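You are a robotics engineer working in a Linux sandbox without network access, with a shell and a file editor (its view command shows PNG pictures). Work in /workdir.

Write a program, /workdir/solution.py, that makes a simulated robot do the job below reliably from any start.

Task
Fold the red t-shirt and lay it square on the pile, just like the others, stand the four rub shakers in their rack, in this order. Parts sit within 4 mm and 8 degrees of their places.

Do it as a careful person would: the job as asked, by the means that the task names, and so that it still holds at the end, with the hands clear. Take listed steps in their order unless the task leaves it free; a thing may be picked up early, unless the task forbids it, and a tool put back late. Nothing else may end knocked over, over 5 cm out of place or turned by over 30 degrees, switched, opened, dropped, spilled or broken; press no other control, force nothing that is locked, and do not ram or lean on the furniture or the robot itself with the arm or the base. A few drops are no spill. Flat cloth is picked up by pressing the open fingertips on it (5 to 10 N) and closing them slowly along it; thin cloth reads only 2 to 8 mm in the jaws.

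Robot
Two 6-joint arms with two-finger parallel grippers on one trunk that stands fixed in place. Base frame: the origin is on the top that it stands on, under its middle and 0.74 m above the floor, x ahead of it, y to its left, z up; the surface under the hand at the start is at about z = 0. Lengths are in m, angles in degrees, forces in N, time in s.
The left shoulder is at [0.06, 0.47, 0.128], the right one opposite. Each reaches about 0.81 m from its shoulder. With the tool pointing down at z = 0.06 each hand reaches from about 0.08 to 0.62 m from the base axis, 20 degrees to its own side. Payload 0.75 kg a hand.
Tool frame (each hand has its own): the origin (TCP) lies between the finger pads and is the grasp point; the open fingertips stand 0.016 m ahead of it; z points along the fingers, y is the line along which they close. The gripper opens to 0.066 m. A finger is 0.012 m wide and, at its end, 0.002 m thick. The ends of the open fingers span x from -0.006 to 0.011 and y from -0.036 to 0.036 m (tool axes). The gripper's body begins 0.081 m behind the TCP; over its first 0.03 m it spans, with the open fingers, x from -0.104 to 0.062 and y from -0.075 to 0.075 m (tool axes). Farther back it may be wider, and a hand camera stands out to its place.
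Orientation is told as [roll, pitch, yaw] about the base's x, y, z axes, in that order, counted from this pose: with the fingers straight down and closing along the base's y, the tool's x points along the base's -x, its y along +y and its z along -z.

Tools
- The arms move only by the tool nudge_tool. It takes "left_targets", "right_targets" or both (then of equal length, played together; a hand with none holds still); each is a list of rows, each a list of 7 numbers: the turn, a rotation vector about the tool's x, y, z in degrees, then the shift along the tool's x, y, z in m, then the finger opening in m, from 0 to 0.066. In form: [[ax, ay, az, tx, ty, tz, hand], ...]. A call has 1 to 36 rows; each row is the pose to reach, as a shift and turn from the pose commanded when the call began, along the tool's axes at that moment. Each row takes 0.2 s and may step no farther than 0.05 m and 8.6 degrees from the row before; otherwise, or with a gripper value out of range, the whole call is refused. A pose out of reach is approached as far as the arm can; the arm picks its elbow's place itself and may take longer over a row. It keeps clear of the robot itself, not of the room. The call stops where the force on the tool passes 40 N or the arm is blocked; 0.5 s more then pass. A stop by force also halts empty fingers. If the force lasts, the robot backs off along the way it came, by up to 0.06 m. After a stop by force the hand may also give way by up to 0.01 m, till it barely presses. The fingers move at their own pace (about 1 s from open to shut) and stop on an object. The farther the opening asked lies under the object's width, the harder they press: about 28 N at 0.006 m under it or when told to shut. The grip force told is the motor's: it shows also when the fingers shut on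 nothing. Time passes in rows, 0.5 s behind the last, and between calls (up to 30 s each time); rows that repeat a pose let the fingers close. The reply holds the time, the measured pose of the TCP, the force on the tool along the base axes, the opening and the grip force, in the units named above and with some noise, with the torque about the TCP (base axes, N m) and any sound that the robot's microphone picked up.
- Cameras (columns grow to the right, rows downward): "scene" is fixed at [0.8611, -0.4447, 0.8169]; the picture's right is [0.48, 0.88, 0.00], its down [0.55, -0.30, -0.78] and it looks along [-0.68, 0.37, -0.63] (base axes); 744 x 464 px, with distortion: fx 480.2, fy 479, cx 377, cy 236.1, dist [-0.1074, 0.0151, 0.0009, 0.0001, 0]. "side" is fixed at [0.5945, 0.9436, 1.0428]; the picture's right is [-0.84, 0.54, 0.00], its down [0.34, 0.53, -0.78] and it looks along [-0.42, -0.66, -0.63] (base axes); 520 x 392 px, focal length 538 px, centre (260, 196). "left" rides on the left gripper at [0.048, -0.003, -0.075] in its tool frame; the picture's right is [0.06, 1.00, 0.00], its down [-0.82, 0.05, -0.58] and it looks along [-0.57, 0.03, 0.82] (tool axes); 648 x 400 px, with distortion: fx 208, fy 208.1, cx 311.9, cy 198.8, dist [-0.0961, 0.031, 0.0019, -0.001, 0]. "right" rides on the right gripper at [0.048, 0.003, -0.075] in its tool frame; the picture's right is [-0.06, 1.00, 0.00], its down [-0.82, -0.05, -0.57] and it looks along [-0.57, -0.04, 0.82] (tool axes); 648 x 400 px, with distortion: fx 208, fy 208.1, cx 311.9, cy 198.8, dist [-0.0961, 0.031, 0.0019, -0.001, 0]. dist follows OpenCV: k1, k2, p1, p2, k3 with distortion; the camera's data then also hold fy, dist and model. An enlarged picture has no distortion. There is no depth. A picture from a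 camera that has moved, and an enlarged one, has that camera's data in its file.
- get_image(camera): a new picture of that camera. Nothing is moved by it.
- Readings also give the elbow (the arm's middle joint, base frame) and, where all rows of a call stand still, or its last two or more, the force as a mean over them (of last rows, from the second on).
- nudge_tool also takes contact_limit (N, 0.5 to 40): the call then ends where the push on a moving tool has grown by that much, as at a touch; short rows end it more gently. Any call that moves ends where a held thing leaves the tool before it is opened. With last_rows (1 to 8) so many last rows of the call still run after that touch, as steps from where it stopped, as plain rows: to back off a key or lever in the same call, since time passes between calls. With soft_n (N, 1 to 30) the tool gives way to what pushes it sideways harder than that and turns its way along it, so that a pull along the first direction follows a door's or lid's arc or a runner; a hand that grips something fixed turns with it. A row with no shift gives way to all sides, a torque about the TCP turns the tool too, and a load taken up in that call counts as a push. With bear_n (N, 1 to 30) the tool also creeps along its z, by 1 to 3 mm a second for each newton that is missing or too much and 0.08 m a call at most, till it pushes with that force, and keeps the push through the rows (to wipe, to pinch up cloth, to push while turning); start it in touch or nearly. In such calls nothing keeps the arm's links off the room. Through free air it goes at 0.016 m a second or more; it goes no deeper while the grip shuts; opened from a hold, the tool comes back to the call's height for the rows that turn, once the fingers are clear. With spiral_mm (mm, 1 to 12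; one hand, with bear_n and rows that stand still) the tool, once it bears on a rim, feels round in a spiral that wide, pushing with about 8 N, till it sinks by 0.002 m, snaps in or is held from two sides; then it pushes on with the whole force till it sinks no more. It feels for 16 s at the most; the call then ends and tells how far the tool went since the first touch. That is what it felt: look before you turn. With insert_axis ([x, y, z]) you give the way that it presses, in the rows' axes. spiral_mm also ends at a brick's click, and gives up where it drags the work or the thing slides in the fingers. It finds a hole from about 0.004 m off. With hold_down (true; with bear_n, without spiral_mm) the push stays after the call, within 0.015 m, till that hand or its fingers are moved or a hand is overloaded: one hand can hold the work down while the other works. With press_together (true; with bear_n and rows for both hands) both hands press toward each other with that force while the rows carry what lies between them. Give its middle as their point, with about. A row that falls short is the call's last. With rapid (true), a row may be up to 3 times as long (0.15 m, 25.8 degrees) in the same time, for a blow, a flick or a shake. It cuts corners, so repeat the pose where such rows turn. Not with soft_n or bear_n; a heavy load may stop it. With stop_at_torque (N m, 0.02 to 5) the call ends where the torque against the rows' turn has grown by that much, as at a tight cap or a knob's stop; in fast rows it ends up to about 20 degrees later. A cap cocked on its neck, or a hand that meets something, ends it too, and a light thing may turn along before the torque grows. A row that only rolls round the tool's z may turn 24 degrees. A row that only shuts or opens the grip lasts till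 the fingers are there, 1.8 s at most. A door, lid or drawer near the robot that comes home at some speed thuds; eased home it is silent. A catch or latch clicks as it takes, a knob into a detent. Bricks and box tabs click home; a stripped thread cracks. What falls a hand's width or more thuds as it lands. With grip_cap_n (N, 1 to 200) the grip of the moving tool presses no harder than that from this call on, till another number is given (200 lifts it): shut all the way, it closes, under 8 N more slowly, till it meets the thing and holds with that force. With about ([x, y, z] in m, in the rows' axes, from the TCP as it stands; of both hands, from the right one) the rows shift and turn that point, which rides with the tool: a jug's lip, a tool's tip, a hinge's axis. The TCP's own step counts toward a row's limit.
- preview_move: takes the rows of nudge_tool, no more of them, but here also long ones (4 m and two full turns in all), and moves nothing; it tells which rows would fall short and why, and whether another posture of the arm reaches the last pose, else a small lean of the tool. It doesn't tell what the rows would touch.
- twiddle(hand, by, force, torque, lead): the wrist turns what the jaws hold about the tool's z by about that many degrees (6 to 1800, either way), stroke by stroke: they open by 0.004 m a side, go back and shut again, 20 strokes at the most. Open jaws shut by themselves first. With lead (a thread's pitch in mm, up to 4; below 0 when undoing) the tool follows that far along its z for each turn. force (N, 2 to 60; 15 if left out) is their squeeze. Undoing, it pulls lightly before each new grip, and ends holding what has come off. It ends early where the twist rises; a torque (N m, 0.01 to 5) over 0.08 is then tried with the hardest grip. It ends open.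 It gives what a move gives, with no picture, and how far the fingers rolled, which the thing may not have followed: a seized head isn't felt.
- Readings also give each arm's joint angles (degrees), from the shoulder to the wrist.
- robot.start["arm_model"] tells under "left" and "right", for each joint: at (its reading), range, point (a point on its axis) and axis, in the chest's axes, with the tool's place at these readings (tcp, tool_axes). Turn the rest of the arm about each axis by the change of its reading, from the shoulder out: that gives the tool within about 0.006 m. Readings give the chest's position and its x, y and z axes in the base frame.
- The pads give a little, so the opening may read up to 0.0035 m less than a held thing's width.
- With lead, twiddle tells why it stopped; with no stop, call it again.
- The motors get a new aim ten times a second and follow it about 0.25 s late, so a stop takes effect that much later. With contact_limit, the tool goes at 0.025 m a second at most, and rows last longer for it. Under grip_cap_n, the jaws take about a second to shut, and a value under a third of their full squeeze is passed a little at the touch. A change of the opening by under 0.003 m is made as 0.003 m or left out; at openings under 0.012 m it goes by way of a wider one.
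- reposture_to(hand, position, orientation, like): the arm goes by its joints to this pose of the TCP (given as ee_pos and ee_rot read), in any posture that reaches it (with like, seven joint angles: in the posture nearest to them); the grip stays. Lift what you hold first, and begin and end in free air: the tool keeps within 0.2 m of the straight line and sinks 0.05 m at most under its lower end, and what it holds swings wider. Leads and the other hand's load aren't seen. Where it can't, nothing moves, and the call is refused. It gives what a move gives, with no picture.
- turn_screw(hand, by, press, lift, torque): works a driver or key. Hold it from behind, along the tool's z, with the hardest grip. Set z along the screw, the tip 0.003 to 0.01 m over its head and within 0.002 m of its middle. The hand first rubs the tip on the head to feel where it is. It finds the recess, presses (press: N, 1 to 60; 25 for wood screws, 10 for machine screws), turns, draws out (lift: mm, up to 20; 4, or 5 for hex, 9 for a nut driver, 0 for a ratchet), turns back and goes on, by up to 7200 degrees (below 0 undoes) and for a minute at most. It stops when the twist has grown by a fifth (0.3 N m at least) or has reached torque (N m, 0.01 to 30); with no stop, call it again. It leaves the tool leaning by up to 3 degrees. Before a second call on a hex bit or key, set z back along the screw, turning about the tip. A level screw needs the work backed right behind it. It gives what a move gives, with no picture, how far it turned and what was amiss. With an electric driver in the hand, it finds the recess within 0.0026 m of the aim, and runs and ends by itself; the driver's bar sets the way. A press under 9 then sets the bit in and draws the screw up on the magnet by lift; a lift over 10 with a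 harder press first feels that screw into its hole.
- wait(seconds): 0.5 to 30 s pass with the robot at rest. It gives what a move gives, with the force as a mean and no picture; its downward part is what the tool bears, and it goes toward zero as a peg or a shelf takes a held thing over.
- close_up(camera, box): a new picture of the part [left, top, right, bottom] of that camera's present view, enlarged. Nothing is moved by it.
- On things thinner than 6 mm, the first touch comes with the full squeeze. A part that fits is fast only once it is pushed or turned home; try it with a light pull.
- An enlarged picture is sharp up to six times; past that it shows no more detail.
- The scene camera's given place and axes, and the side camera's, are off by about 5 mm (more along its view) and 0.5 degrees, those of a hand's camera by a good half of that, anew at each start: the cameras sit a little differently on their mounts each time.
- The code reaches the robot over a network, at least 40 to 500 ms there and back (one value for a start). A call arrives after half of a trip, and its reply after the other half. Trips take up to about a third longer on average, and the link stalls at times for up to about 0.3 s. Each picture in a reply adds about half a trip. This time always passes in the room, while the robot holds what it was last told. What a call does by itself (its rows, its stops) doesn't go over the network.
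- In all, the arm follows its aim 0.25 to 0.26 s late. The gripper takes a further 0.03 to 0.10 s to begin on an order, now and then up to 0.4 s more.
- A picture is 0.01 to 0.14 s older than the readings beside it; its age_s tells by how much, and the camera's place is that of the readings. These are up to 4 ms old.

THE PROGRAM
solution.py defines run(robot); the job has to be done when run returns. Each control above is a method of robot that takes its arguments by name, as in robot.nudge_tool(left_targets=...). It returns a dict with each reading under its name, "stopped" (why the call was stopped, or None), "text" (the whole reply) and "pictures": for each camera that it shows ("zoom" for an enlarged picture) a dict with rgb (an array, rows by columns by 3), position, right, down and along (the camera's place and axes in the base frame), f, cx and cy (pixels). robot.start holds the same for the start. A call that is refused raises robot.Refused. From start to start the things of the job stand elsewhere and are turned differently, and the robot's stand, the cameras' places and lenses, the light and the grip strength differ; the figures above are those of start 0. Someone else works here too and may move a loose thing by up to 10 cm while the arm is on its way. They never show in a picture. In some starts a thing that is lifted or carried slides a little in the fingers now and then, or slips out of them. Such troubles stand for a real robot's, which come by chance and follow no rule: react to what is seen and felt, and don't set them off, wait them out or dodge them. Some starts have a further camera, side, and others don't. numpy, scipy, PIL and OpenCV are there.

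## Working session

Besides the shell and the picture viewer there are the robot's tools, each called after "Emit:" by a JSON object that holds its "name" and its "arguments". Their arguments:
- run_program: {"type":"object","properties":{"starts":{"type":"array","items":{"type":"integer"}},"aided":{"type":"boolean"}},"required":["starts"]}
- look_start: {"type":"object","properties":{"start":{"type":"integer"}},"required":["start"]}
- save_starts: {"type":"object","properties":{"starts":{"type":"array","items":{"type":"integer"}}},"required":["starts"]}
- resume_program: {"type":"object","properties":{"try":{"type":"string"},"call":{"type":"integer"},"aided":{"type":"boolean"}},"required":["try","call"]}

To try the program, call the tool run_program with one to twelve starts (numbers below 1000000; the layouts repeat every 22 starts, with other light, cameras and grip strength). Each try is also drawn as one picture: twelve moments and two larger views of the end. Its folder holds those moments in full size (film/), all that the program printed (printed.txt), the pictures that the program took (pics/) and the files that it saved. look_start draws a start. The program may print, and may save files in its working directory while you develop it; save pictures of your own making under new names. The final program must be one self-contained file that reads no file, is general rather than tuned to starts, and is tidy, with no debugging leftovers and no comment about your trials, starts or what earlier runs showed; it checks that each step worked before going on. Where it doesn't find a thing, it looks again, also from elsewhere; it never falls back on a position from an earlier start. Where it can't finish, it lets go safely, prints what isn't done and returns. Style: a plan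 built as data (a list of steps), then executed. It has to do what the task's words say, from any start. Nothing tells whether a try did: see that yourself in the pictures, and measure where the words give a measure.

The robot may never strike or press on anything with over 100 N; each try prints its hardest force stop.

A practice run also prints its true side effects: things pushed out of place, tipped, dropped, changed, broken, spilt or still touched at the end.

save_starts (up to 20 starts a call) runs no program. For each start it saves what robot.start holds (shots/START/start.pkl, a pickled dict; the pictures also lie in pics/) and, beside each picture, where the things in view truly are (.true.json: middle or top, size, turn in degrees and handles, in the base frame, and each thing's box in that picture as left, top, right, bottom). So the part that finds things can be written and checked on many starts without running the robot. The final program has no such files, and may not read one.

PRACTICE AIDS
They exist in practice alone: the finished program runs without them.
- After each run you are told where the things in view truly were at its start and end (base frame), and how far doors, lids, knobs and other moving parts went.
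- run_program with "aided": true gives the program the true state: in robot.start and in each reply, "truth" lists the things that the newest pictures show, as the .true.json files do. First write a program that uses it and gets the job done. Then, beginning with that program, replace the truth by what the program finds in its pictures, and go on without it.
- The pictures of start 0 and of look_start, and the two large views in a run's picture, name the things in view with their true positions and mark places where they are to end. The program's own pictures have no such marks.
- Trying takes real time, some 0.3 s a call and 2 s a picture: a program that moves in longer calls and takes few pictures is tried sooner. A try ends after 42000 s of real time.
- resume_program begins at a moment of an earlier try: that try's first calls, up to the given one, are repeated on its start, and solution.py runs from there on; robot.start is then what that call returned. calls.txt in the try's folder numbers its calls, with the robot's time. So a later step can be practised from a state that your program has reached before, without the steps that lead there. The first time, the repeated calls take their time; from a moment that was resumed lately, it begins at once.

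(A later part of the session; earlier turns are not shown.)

```bash
cd /workdir; ls; ls dev; cat > dev/sheet.py <<'E'
import pickle,sys,numpy as np,cv2
cam=sys.argv[1]; ids=[int(a) for a in sys.argv[3:]]
ims=[]
for i in ids:
    s=pickle.load(open(f'shots/{i}/start.pkl','rb'))
    if cam not in s['pictures']: continue
    im=s['pictures'][cam]['rgb'][:,:,::-1].copy()
    cv2.putText(im,str(i),(5,25),0,0.9,(0,255,255),2)
    ims.append(cv2.resize(im,(620,388),interpolation=cv2.INTER_AREA))
while len(ims)%3: ims.append(ims[0]*0)
cv2.imwrite(sys.argv[2],np.vstack([np.hstack(ims[i:i+3]) for i in range(0,len(ims),3)]))
E
python3 dev/sheet.py scene /tmp/a.png 0 1 2 3 4 5 6 7 8 9 10 11;python3 dev/sheet.py scene /tmp/b.png 12 13 14 15 16 17 18 19 20 21 22 23
python3 - <<'E'
import pickle
for i in range(22,40):
    s=pickle.load(open(f'/workdir/shots/{i}/start.pkl','rb'))
    print(i,list(s['pictures']),s['pictures']['scene']['position'],s['pictures']['scene']['f'],s['pictures']['left']['f'],s['pictures']['left']['rgb'].shape,s['left_ee_pos'],s['right_ee_pos'],s['arm_model']['left']['point'][1])
E
```

```text
dev
pics
shots
start0
ov.py
22 ['scene', 'right', 'left', 'side'] [0.7999 0.1817 0.9378] 520.7 208.0 (400, 648, 3) [0.3952, 0.4683, 0.2515] [0.2878, -0.4189, 0.2583] [0.06, 0.47, 0.0]
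23 ['scene', 'right', 'left', 'side'] [ 0.2074 -1.2481  1.2381] 580.0 208.0 (400, 648, 3) [0.3302, 0.1256, 0.2102] [0.3336, -0.1114, 0.2103] [0.06, 0.47, 0.0]
24 ['scene', 'right', 'left', 'side'] [0.7654 0.2095 0.9243] 534.2 208.0 (400, 648, 3) [0.3945, 0.4705, 0.2021] [0.332, -0.4092, 0.3109] [0.06, 0.47, 0.0]
25 ['scene', 'right', 'left', 'side'] [1.0669 0.2261 0.9479] 580.0 208.0 (400, 648, 3) [0.3514, 0.0247, 0.2081] [0.3125, -0.3208, 0.3414] [0.06, 0.47, 0.0]
26 ['scene', 'right', 'left', 'side'] [0.9275 0.2658 0.8678] 467.7 208.0 (400, 648, 3) [0.3399, 0.2431, 0.2598] [0.3954, -0.47, 0.2523] [0.06, 0.47, 0.0]
27 ['scene', 'right', 'left', 'side'] [ 0.5721 -0.3276  0.8598] 441.7 208.0 (400, 648, 3) [0.3362, 0.1056, 0.2101] [0.3233, -0.1416, 0.2479] [0.06, 0.47, 0.0]
28 ['scene', 'right', 'left', 'side'] [ 0.6448 -0.2214  0.9765] 440.4 208.0 (400, 648, 3) [0.3444, 0.0753, 0.2092] [0.3216, -0.1468, 0.2538] [0.06, 0.47, 0.0]
29 ['scene', 'right', 'left', 'side'] [0.5665 0.3926 0.9526] 497.9 208.0 (400, 648, 3) [0.2872, 0.0015, 0.2087] [0.3943, -0.4719, 0.2017] [0.06, 0.47, 0.0]
30 ['scene', 'right', 'left', 'side'] [ 0.0231 -0.8779  0.8083] 502.8 208.0 (400, 648, 3) [0.3966, 0.4686, 0.2931] [0.3466, -0.3652, 0.2988] [0.06, 0.47, 0.0]
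31 ['scene', 'right', 'left', 'side'] [ 0.7595 -0.2829  0.7368] 505.1 208.0 (400, 648, 3) [0.339, 0.0946, 0.2103] [0.3663, -0.1993, 0.2108] [0.06, 0.47, 0.0]
32 ['scene', 'right', 'left', 'side'] [0.5636 0.5141 0.9338] 570.6 208.0 (400, 648, 3) [0.396, 0.469, 0.2739] [0.298, -0.4634, 0.281] [0.06, 0.47, 0.0]
33 ['scene', 'right', 'left', 'side'] [0.6334 0.3467 0.8107] 533.0 208.0 (400, 648, 3) [0.3478, 0.0596, 0.2327] [0.3033, -0.1819, 0.2888] [0.06, 0.47, 0.0]
34 ['scene', 'right', 'left', 'side'] [0.804  0.0475 0.7408] 542.7 208.0 (400, 648, 3) [0.3508, 0.0244, 0.2084] [0.2944, -0.2979, 0.3308] [0.06, 0.47, 0.0]
35 ['scene', 'right', 'left', 'side'] [ 0.8356 -0.385   1.1967] 580.0 208.0 (400, 648, 3) [0.3677, 0.1977, 0.2109] [0.3264, -0.1309, 0.2103] [0.06, 0.47, 0.0]
36 ['scene', 'right', 'left', 'side'] [1.1995 0.1278 1.0251] 580.0 208.0 (400, 648, 3) [0.3511, 0.0292, 0.209] [0.3944, -0.4701, 0.2019] [0.06, 0.47, 0.0]
37 ['scene', 'right', 'left', 'side'] [1.5198 0.0324 1.1095] 580.0 208.0 (400, 648, 3) [0.3698, 0.1934, 0.211] [0.3286, -0.1261, 0.2106] [0.06, 0.47, 0.0]
38 ['scene', 'right', 'left', 'side'] [0.946  0.1506 1.2001] 580.0 208.0 (400, 648, 3) [0.2871, 0.0069, 0.209] [0.3227, -0.2659, 0.2486] [0.06, 0.47, 0.0]
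39 ['scene', 'right', 'left', 'side'] [0.8218 0.1685 0.7879] 554.0 208.0 (400, 648, 3) [0.3496, 0.0435, 0.2084] [0.4217, -0.4173, 0.2325] [0.06, 0.47, 0.0]
```

View /tmp/a.png

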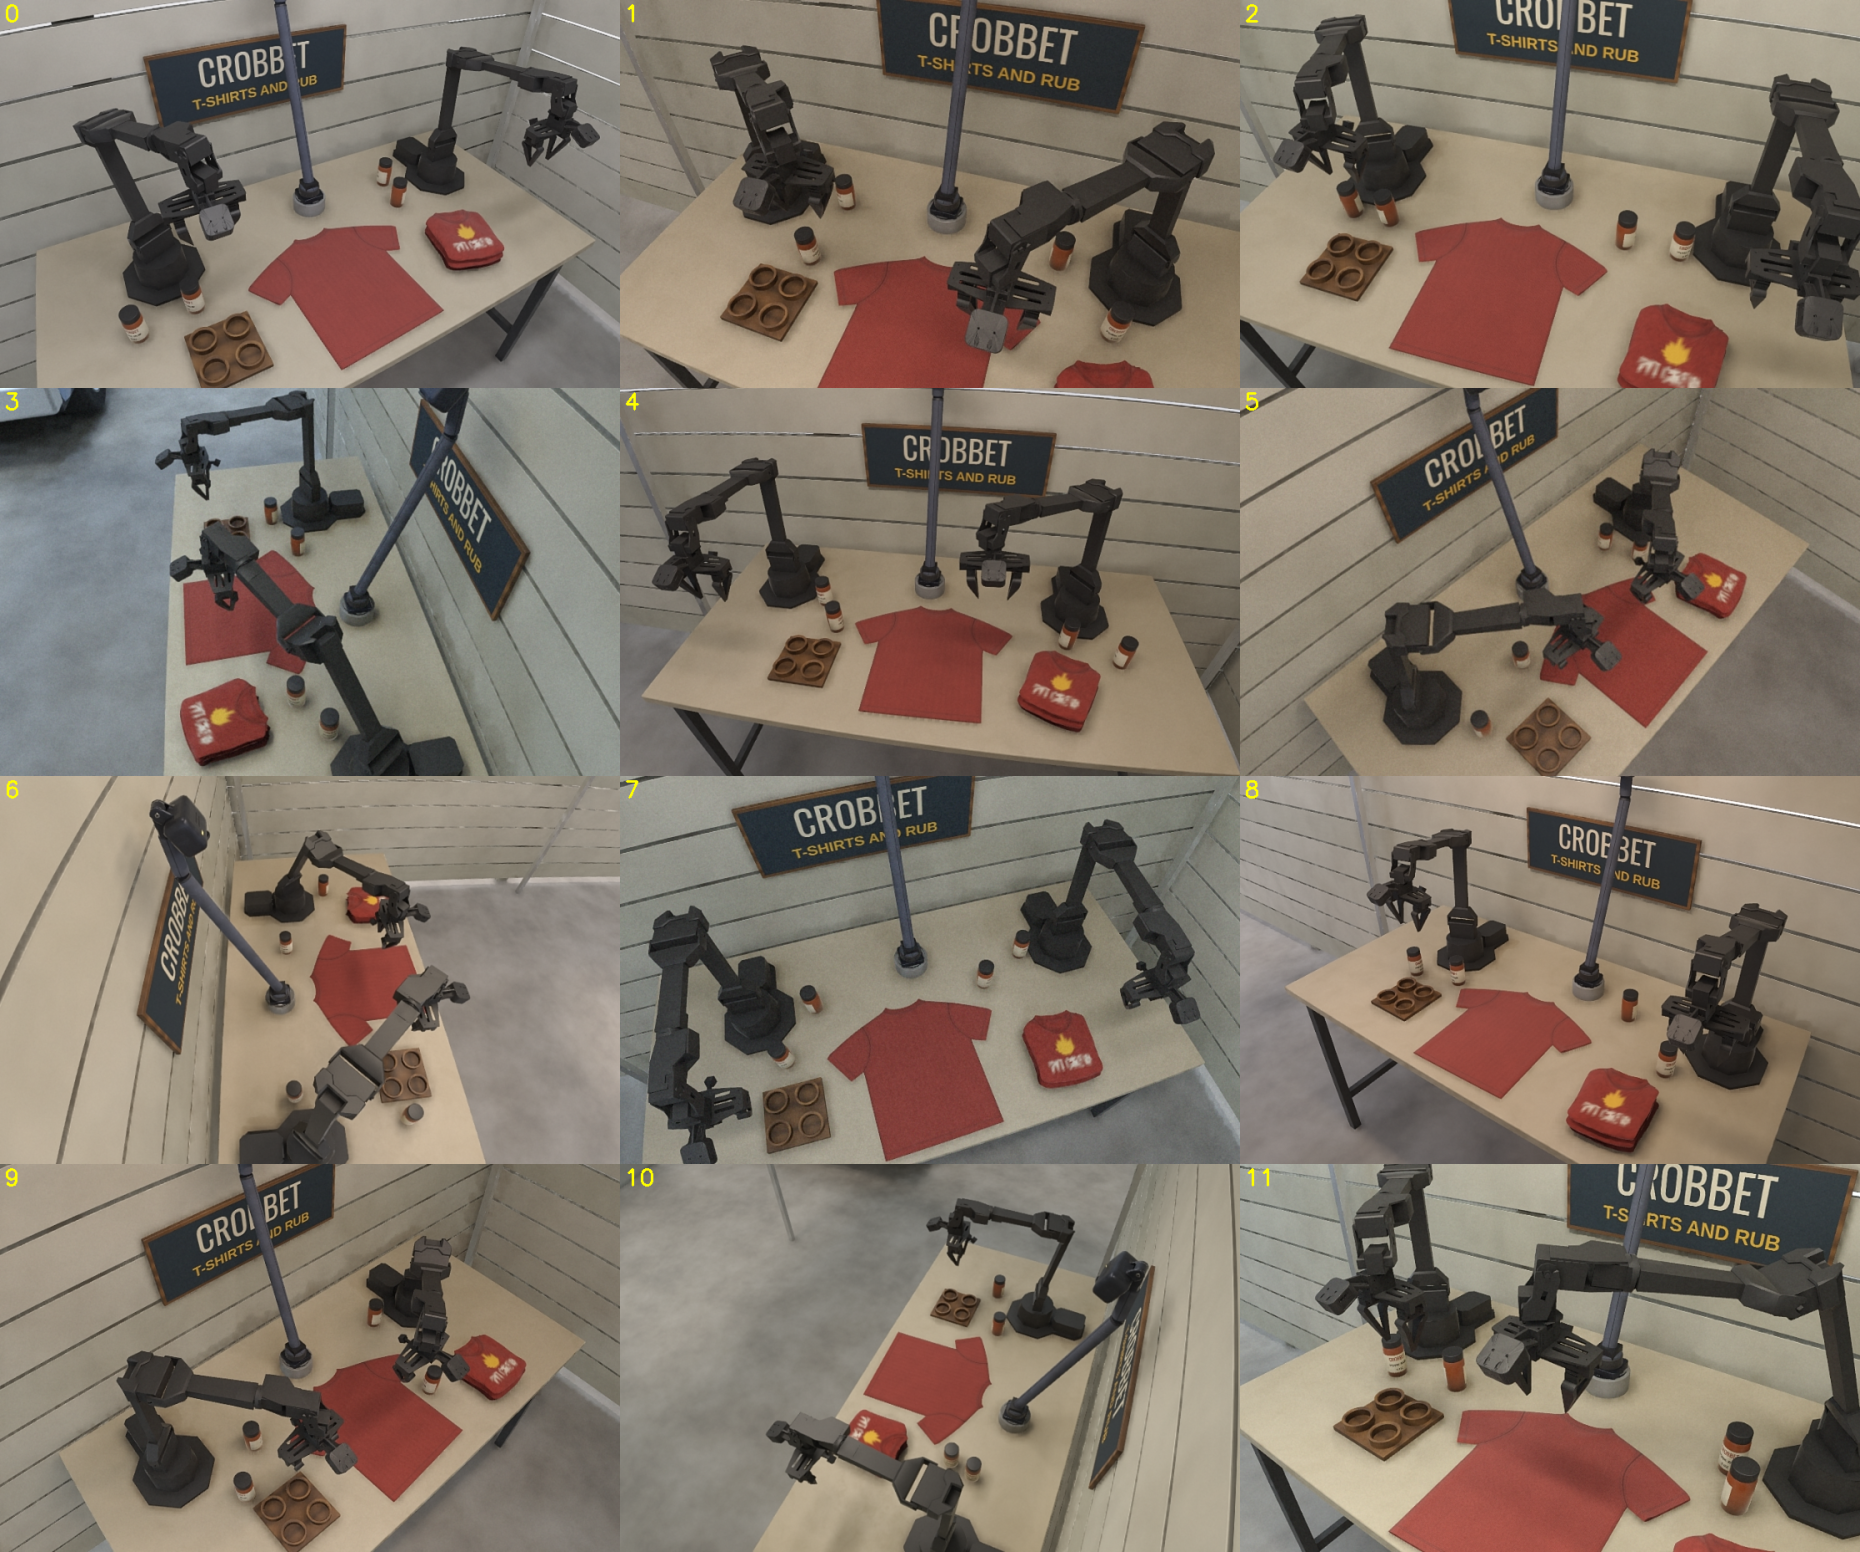

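View /tmp/b.png

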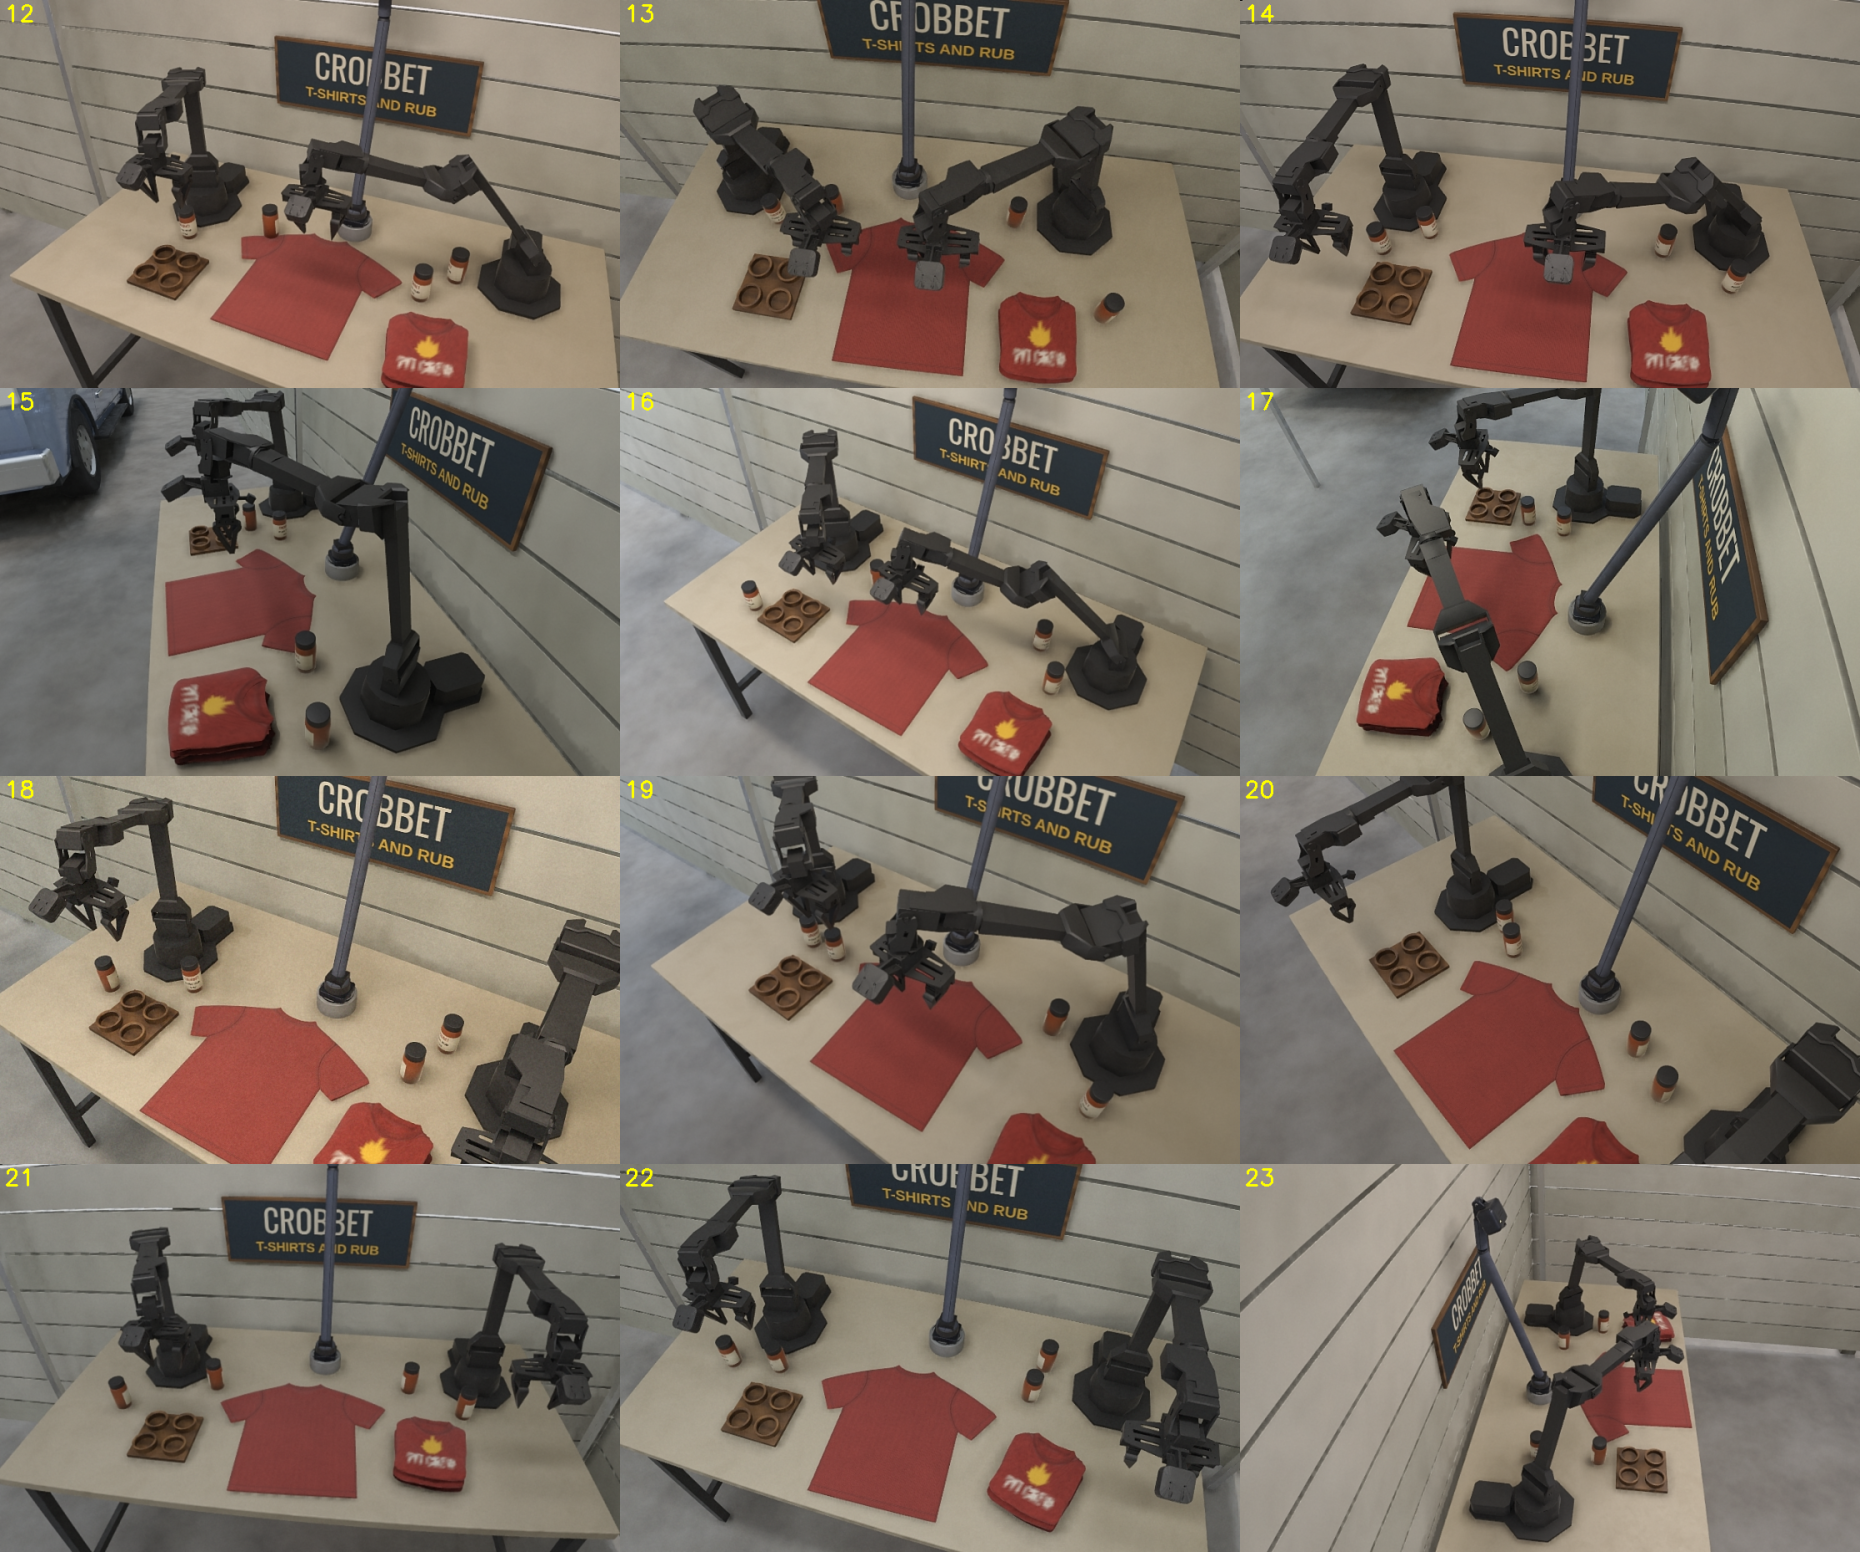

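```bash
cd /workdir; python3 -c "import mujoco" ; pip list 2>/dev/null | head -30; which gcc g++ cc; cat > solution.py <<'E'
import numpy as np, time
def show(tag,r):
    print('-----',tag); print(r['text']); print({k:type(v).__name__ for k,v in r.items()}); print(list(r.get('pictures',{})))
def run(robot):
    show('pv',robot.preview_move(left_targets=[[0,0,0,0,0,0,0.066],[0,0,0,-0.5,0,0,0.066]]))
    show('cu',robot.close_up(camera='scene',box=[490,230,630,340]))
    robot.close_up(camera='scene',box=[200,340,350,464])
    robot.close_up(camera='scene',box=[280,250,550,450])
    robot.close_up(camera='side',box=[40,130,160,240])
    robot.close_up(camera='right',box=[230,90,370,210])
    t=time.time()
    show('n0',robot.nudge_tool(left_targets=[[0,0,0,0,0,0,0.066]]*2))
    print(time.time()-t)
    show('n1',robot.nudge_tool(left_targets=[[0,0,0,0.02*i,-0.04*i,0,0.066] for i in range(1,5)]))
    print(time.time()-t)
    show('w',robot.wait(seconds=1))
    show('im',robot.get_image(camera='left'))
    show('n2',robot.nudge_tool(left_targets=[[0,0,0,0,0,0.02*i,0.066] for i in range(1,5)]))
    show('im',robot.get_image(camera='left'))
    robot.close_up(camera='left',box=[180,0,460,260])
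    print(time.time()-t)
E
```

```text
which: no gcc in (/usr/local/sbin:/usr/local/bin:/usr/sbin:/usr/bin:/sbin:/bin)
which: no g++ in (/usr/local/sbin:/usr/local/bin:/usr/sbin:/usr/bin:/sbin:/bin)
which: no cc in (/usr/local/sbin:/usr/local/bin:/usr/sbin:/usr/bin:/sbin:/bin)
```

Emit:
{"name": "run_program", "arguments": {"starts": [0], "aided": true}}

```text
start 0: the program ran to its end; ended at 8 s after 13 calls; force stops 0; side effects: none; picture: runs/003_start0/film.png
truly, at the start (base frame, m): red t-shirt middle [0.305, -0.05, 0.002], its own corners (two of the hem, then the upper outer ends) [[0.505, 0.107, 0.002], [0.515, -0.194, 0.003], [0.212, -0.284, 0.003], [0.196, 0.176, 0.003]], the middle of its top edge [0.125, -0.057, 0.002], 100% lying open; rub shaker middle [0.208, -0.424, 0.046], turned 27.0 degrees; rub shaker middle [0.227, -0.566, 0.046], turned 57.0 degrees; rub shaker middle [0.006, 0.283, 0.046], turned -51.0 degrees; rub shaker middle [0.117, 0.256, 0.046], turned -150.0 degrees; folded red t-shirt middle [0.355, 0.302, 0.051], turned 73.0 degrees; display rack middle [0.36, -0.395, 0.014], turned 90.0 degrees; folded red t-shirt middle [0.363, 0.301, 0.03], turned 74.0 degrees; folded red t-shirt middle [0.359, 0.308, 0.01], turned 71.0 degrees
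truly, at the end (base frame, m): red t-shirt middle [0.305, -0.05, 0.002], its own corners (two of the hem, then the upper outer ends) [[0.505, 0.107, 0.002], [0.515, -0.194, 0.003], [0.212, -0.284, 0.003], [0.196, 0.176, 0.003]], the middle of its top edge [0.125, -0.057, 0.002], 100% lying open; rub shaker middle [0.208, -0.424, 0.046], turned 27.0 degrees; rub shaker middle [0.227, -0.566, 0.046], turned 57.0 degrees; rub shaker middle [0.006, 0.283, 0.046], turned -51.0 degrees; rub shaker middle [0.117, 0.256, 0.046], turned -150.0 degrees; folded red t-shirt middle [0.355, 0.302, 0.051], turned 73.0 degrees; folded red t-shirt middle [0.363, 0.301, 0.03], turned 74.0 degrees; folded red t-shirt middle [0.359, 0.308, 0.01], turned 71.0 degrees; display rack middle [0.36, -0.395, 0.014], turned 90.0 degrees
_force: 0.0
right_joint angles: [27.3, -20.2, 0.0, 100.5, -0.1, 100.6, 27.1]
right_elbow: [0.0181, -0.4919, 0.4301]
chest position: [0.0001, 0.0001, 0.128]
chest axes: [[1.0, 0.0, 0.0], [0.0, 1.0, 0.0], [0.0, 0.0, 1.0]]
{'stopped': 'NoneType', 'text': 'str', 'clock': 'float', 'left_ee_pos': 'list', 'left_ee_rot': 'list', 'left_wrist_force': 'list', 'left_mean force': 'list', 'left_moment': 'list', 'left_gripper_width': 'float', 'left_gripper_force': 'float', 'left_joint angles': 'list', 'left_elbow': 'list', 'right_ee_pos': 'list', 'right_ee_rot': 'list', 'right_wrist_force': 'list', 'right_mean force': 'list', 'right_moment': 'list', 'right_gripper_width': 'float', 'right_gripper_force': 'float', 'right_joint angles': 'list', 'right_elbow': 'list', 'chest position': 'list', 'chest axes': 'list', 'truth': 'list', 'pictures': 'dict'}
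[]
----- im
taken
{'stopped': 'NoneType', 'text': 'str', 'taken': 'str', 'truth': 'list', 'pictures': 'dict'}
['left']
----- n2
clock: 7.6
left_ee_pos: [0.3176, 0.3091, 0.1962]
left_ee_rot: [0.5, 0.9, 0.1]
left_wrist_force: [4.5, -1.1, 2.8]
left_moment: [0.0, 0.08, -0.11]
left_gripper_width: 0.0661
left_gripper_force: 0.0
left_joint angles: [31.9, -9.4, 0.0, 106.7, 0.1, 83.8, 31.9]
left_elbow: [0.068, 0.4651, 0.4339]
right_ee_pos: [0.2778, -0.3581, 0.2812]
right_ee_rot: [-0.5, 0.7, 0.1]
right_wrist_force: [-1.0, -1.0, -0.6]
right_moment: [0.04, -0.01, 0.08]
right_gripper_width: 0.0661
right_gripper_force: 0.0
right_joint angles: [27.3, -20.2, 0.0, 100.5, -0.1, 100.6, 27.1]
right_elbow: [0.0181, -0.4919, 0.4301]
left joints allow a turn about the tool's z of: [200.0, -140.0]
chest position: [0.0001, 0.0001, 0.128]
chest axes: [[1.0, 0.0, 0.0], [0.0, 1.0, 0.0], [0.0, 0.0, 1.0]]
{'stopped': 'NoneType', 'text': 'str', 'clock': 'float', 'left_ee_pos': 'list', 'left_ee_rot': 'list', 'left_wrist_force': 'list', 'left_moment': 'list', 'left_gripper_width': 'float', 'left_gripper_force': 'float', 'left_joint angles': 'list', 'left_elbow': 'list', 'right_ee_pos': 'list', 'right_ee_rot': 'list', 'right_wrist_force': 'list', 'right_moment': 'list', 'right_gripper_width': 'float', 'right_gripper_force': 'float', 'right_joint angles': 'list', 'right_elbow': 'list', "left joints allow a turn about the tool's z of": 'list', 'chest position': 'list', 'chest axes': 'list', 'truth': 'list', 'pictures': 'dict'}
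[]
----- im
taken
{'stopped': 'NoneType', 'text': 'str', 'taken': 'str', 'truth': 'list', 'pictures': 'dict'}
['left']
14.058708906173706
```

```bash
cd /workdir; R=runs/003_start0; ls -R $R | head -70; cat $R/calls.txt | cut -c1-200; grep -v '^{' $R/printed.txt | grep -v right_ | grep -v chest | head -70; cat $R/pics/*zoom*.json | head -c 800
```

```text
runs/003_start0:
calls.txt
film
film.png
pics
printed.txt
solution.py

runs/003_start0/film:
00_0s.png
01_0s.png
02_0s.png
03_6s.png
04_6s.png
05_6s.png
06_6s.png
07_6s.png
08_6s.png
09_8s.png
10_8s.png
11_8s.png

runs/003_start0/pics:
000_left.json
000_left.png
000_right.json
000_right.png
000_scene.json
000_scene.png
000_side.json
000_side.png
002_zoom.json
002_zoom.png
003_zoom.json
003_zoom.png
004_zoom.json
004_zoom.png
005_zoom.json
005_zoom.png
006_zoom.json
006_zoom.png
011_left.json
011_left.png
013_left.json
013_left.png
014_zoom.json
014_zoom.png
1 0.1 s preview_move
2 0.3 s close_up
3 0.6 s close_up
4 0.9 s close_up
5 1.2 s close_up
6 1.4 s close_up
7 2.6 s nudge_tool
8 4.1 s nudge_tool
9 5.8 s wait
10 6.0 s get_image
11 7.6 s nudge_tool
12 7.7 s get_image
13 8.0 s close_up
----- pv
left hand would fall short: row 2 (row 2: joint 5 at its end (1 is at the shoulder); short by 0.346 m and 0.0 degrees; no clear posture reaches the last pose from here)
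[]
----- cu
4.04 times; it has an f, cx and cy of its own
['zoom']
----- n0
clock: 2.6
left_ee_pos: [0.3958, 0.4684, 0.2743]
left_ee_rot: [0.1, 1.2, 0.0]
left_wrist_force: [-0.1, -0.3, 0.7]
left_mean force: [0.26, 0.23, -0.04]
left_moment: [0.03, 0.03, -0.02]
left_gripper_width: 0.0661
left_gripper_force: 0.0
left_joint angles: [0.3, -3.1, 0.0, 84.9, -0.1, 99.5, 0.3]
left_elbow: [0.1029, 0.4699, 0.4309]
left joints allow a turn about the tool's z of: [170.0, -170.0]
[]
2.559807300567627
----- n1
clock: 4.1
left_ee_pos: [0.3197, 0.3111, 0.273]
left_ee_rot: [0.5, 1.0, -0.3]
left_wrist_force: [1.7, -1.0, 0.1]
left_moment: [-0.04, -0.08, -0.1]
left_gripper_width: 0.0661
left_gripper_force: 0.0
left_joint angles: [31.4, -9.2, 0.0, 91.7, 0.1, 98.7, 31.1]
left_elbow: [0.069, 0.4639, 0.434]
left joints allow a turn about the tool's z of: [200.0, -140.0]
[]
5.34199333190918
----- w
clock: 5.8
left_ee_pos: [0.3196, 0.3111, 0.273]
left_ee_rot: [0.5, 1.0, 0.1]
left_wrist_force: [2.6, -0.6, 0.7]
left_mean force: [2.46, -0.31, 0.83]
left_moment: [-0.07, -0.02, -0.13]
left_gripper_width: 0.0661
left_gripper_force: 0.0
left_joint angles: [31.4, -9.2, 0.0, 91.7, 0.1, 98.7, 31.4]
left_elbow: [0.069, 0.4639, 0.434]
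[]
----- im
taken
['left']
----- n2
clock: 7.6
left_ee_pos: [0.3176, 0.3091, 0.1962]
left_ee_rot: [0.5, 0.9, 0.1]
left_wrist_force: [4.5, -1.1, 2.8]
left_moment: [0.0, 0.08, -0.11]
left_gripper_width: 0.0661
left_gripper_force: 0.0
left_joint angles: [31.9, -9.4, 0.0, 106.7, 0.1, 83.8, 31.9]
left_elbow: [0.068, 0.4651, 0.4339]
left joints allow a turn about the tool's z of: [200.0, -140.0]
[]
----- im
taken
['left']
14.058708906173706
{"position": [0.8611, -0.4447, 0.8169], "right": [0.4775, 0.8786, 0.0], "down": [0.5541, -0.3011, -0.7761], "along": [-0.6819, 0.3706, -0.6306], "f": 1941.5, "cx": -387.8, "cy": 25.8, "age_s": 0.03}{"position": [0.8611, -0.4447, 0.8169], "right": [0.4775, 0.8786, 0.0], "down": [0.5541, -0.3011, -0.7761], "along": [-0.6819, 0.3706, -0.6306], "f": 1668.0, "cx": 738.9, "cy": -363.5, "age_s": 0.018}{"position": [0.8611, -0.4447, 0.8169], "right": [0.4775, 0.8786, 0.0], "down": [0.5541, -0.3011, -0.7761], "along": [-0.6819, 0.3706, -0.6306], "f": 1065.8, "cx": 283.4, "cy": -31.1, "age_s": 0.041}{"position": [0.5945, 0.9436, 1.0428], "right": [-0.8432, 0.5376, 0.0], "down": [0.3369, 0.5283, -0.7793], "along": [-0.419, -0.6571, -0.6266], "f": 1919.0, "cx": 830.2, "cy": 235.2, "age_s": 0.025}{"pos
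```

View /workdir/runs/003_start0/pics/002_zoom.png

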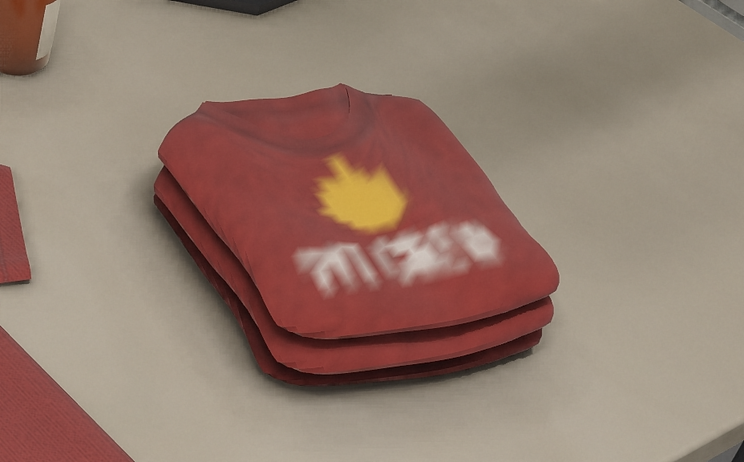

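View /workdir/runs/003_start0/pics/003_zoom.png

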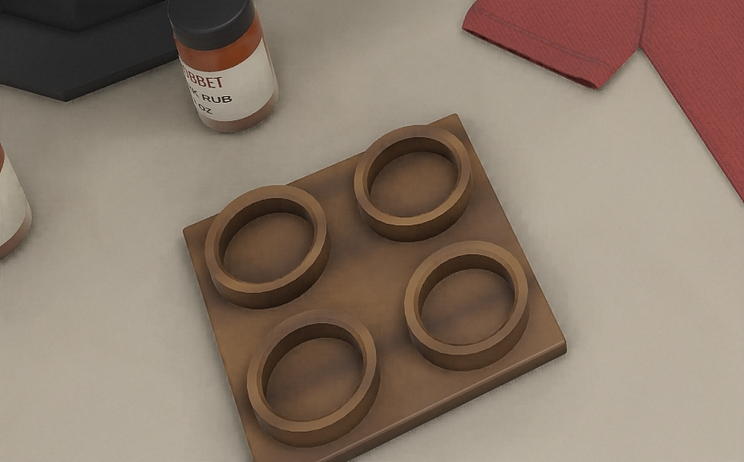

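View /workdir/runs/003_start0/pics/014_zoom.png

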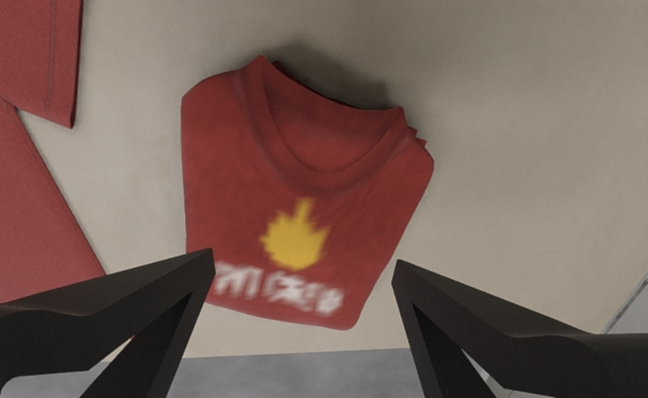

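View /workdir/runs/003_start0/pics/004_zoom.png

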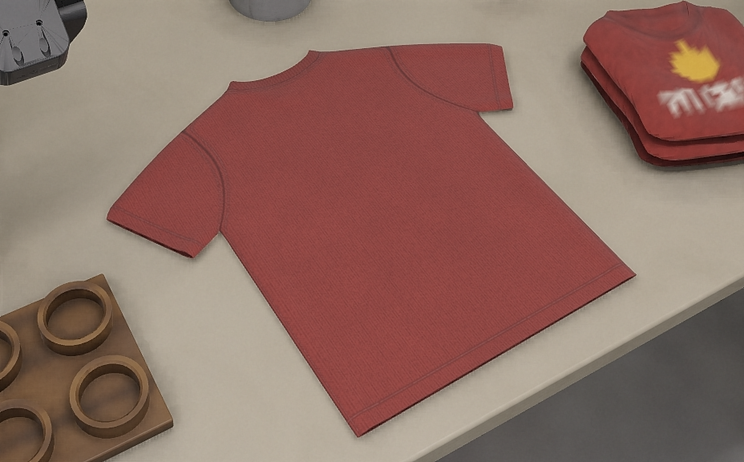

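View /workdir/runs/003_start0/film.png

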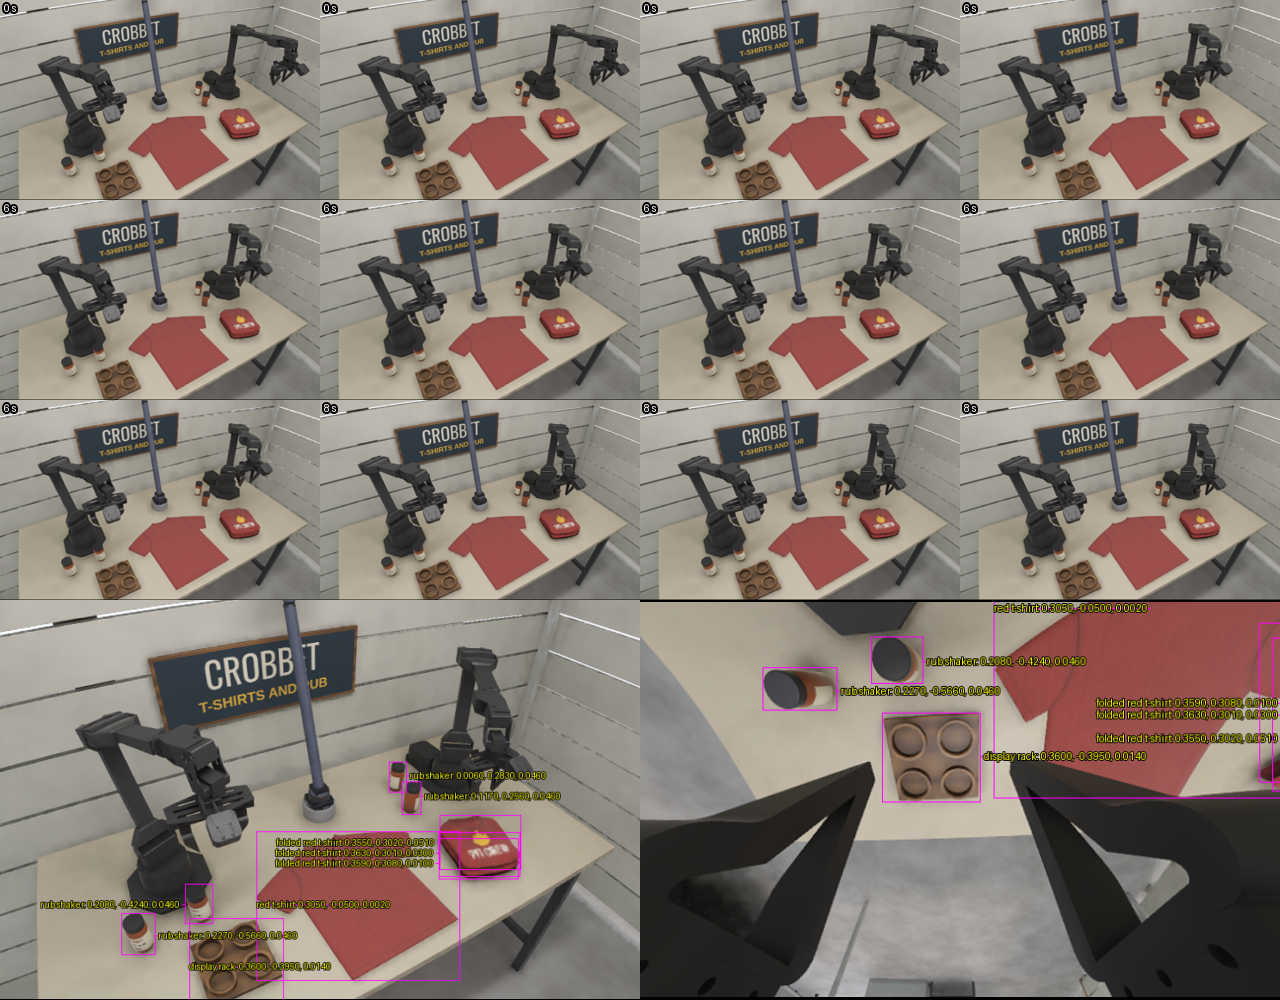

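```bash
cd /workdir; cat > dev/u.py <<'E'
import pickle,json,glob,os,numpy as np,cv2
from scipy.spatial.transform import Rotation as Rot
np.set_printoptions(precision=4,suppress=True,linewidth=200)
def start(i): return pickle.load(open(f'/workdir/shots/{i}/start.pkl','rb'))
def truth(i):
    th={}
    for f in glob.glob(f'/workdir/shots/{i}/pics/*.true.json'):
        for t in json.load(open(f))['things']: th[(t['name'],tuple(t['centre']))]=t
    return [th[k] for k in sorted(th)]
def loadpic(p):
    p=p[:-4] if p.endswith('.png') else p
    d=json.load(open(p+'.json')); d['rgb']=cv2.imread(p+'.png')[:,:,::-1].copy(); return d
def proj(c,P):
    P=np.asarray(P,float); R=np.array([c['right'],c['down'],c['along']]); q=(P-np.array(c['position']))@R.T
    z=np.maximum(q[...,2],1e-3); x=q[...,0]/z; y=q[...,1]/z
    if c.get('dist') is not None:
        k1,k2,p1,p2,k3=c['dist']; r=np.minimum(x*x+y*y,6); g=1+k1*r+k2*r*r+k3*r**3
        x,y=x*g+2*p1*x*y+p2*(r+2*x*x),y*g+p1*(r+2*y*y)+2*p2*x*y
    return np.stack([c['cx']+c['f']*x,c['cy']+c.get('fy',c['f'])*y],-1)
def top(c,z=0,x=(-0.1,0.6),y=(-0.7,0.7),res=0.001):
    X,Y=np.meshgrid(np.arange(x[0],x[1],res),np.arange(y[0],y[1],res),indexing='ij')
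    uv=proj(c,np.stack([X,Y,X*0+z],-1)).astype(np.float32)-0.5
    return cv2.remap(c['rgb'],uv[...,0],uv[...,1],cv2.INTER_LINEAR)
E
cat > dev/t1.py <<'E'
from u import *
rows=[]
for i in (2,13,21,25):
    s=start(i); row=[]
    for cam in ('scene','right','left'):
        im=top(s['pictures'][cam],res=0.002,y=(-0.62,0.62))[:,:,::-1].copy()
        for t in truth(i):
            pts=t.get('own_corners',[])+([t['neck']] if 'neck' in t else [])
            if t['name']=='display rack': pts=[np.array(t['centre'])+[a,b,0] for a in(-.078,.078) for b in(-.078,.078)]
            if t['name']=='rub shaker': pts=[t['centre']]
            for p in pts: cv2.circle(im,(int((p[1]+.62)/.002),int((p[0]+.1)/.002)),2,(0,255,0),-1)
        row.append(im)
    rows.append(np.hstack(row))
cv2.imwrite('/tmp/a.png',np.vstack(rows))
E
cd dev; python3 t1.py
```

```text
(no output)
```

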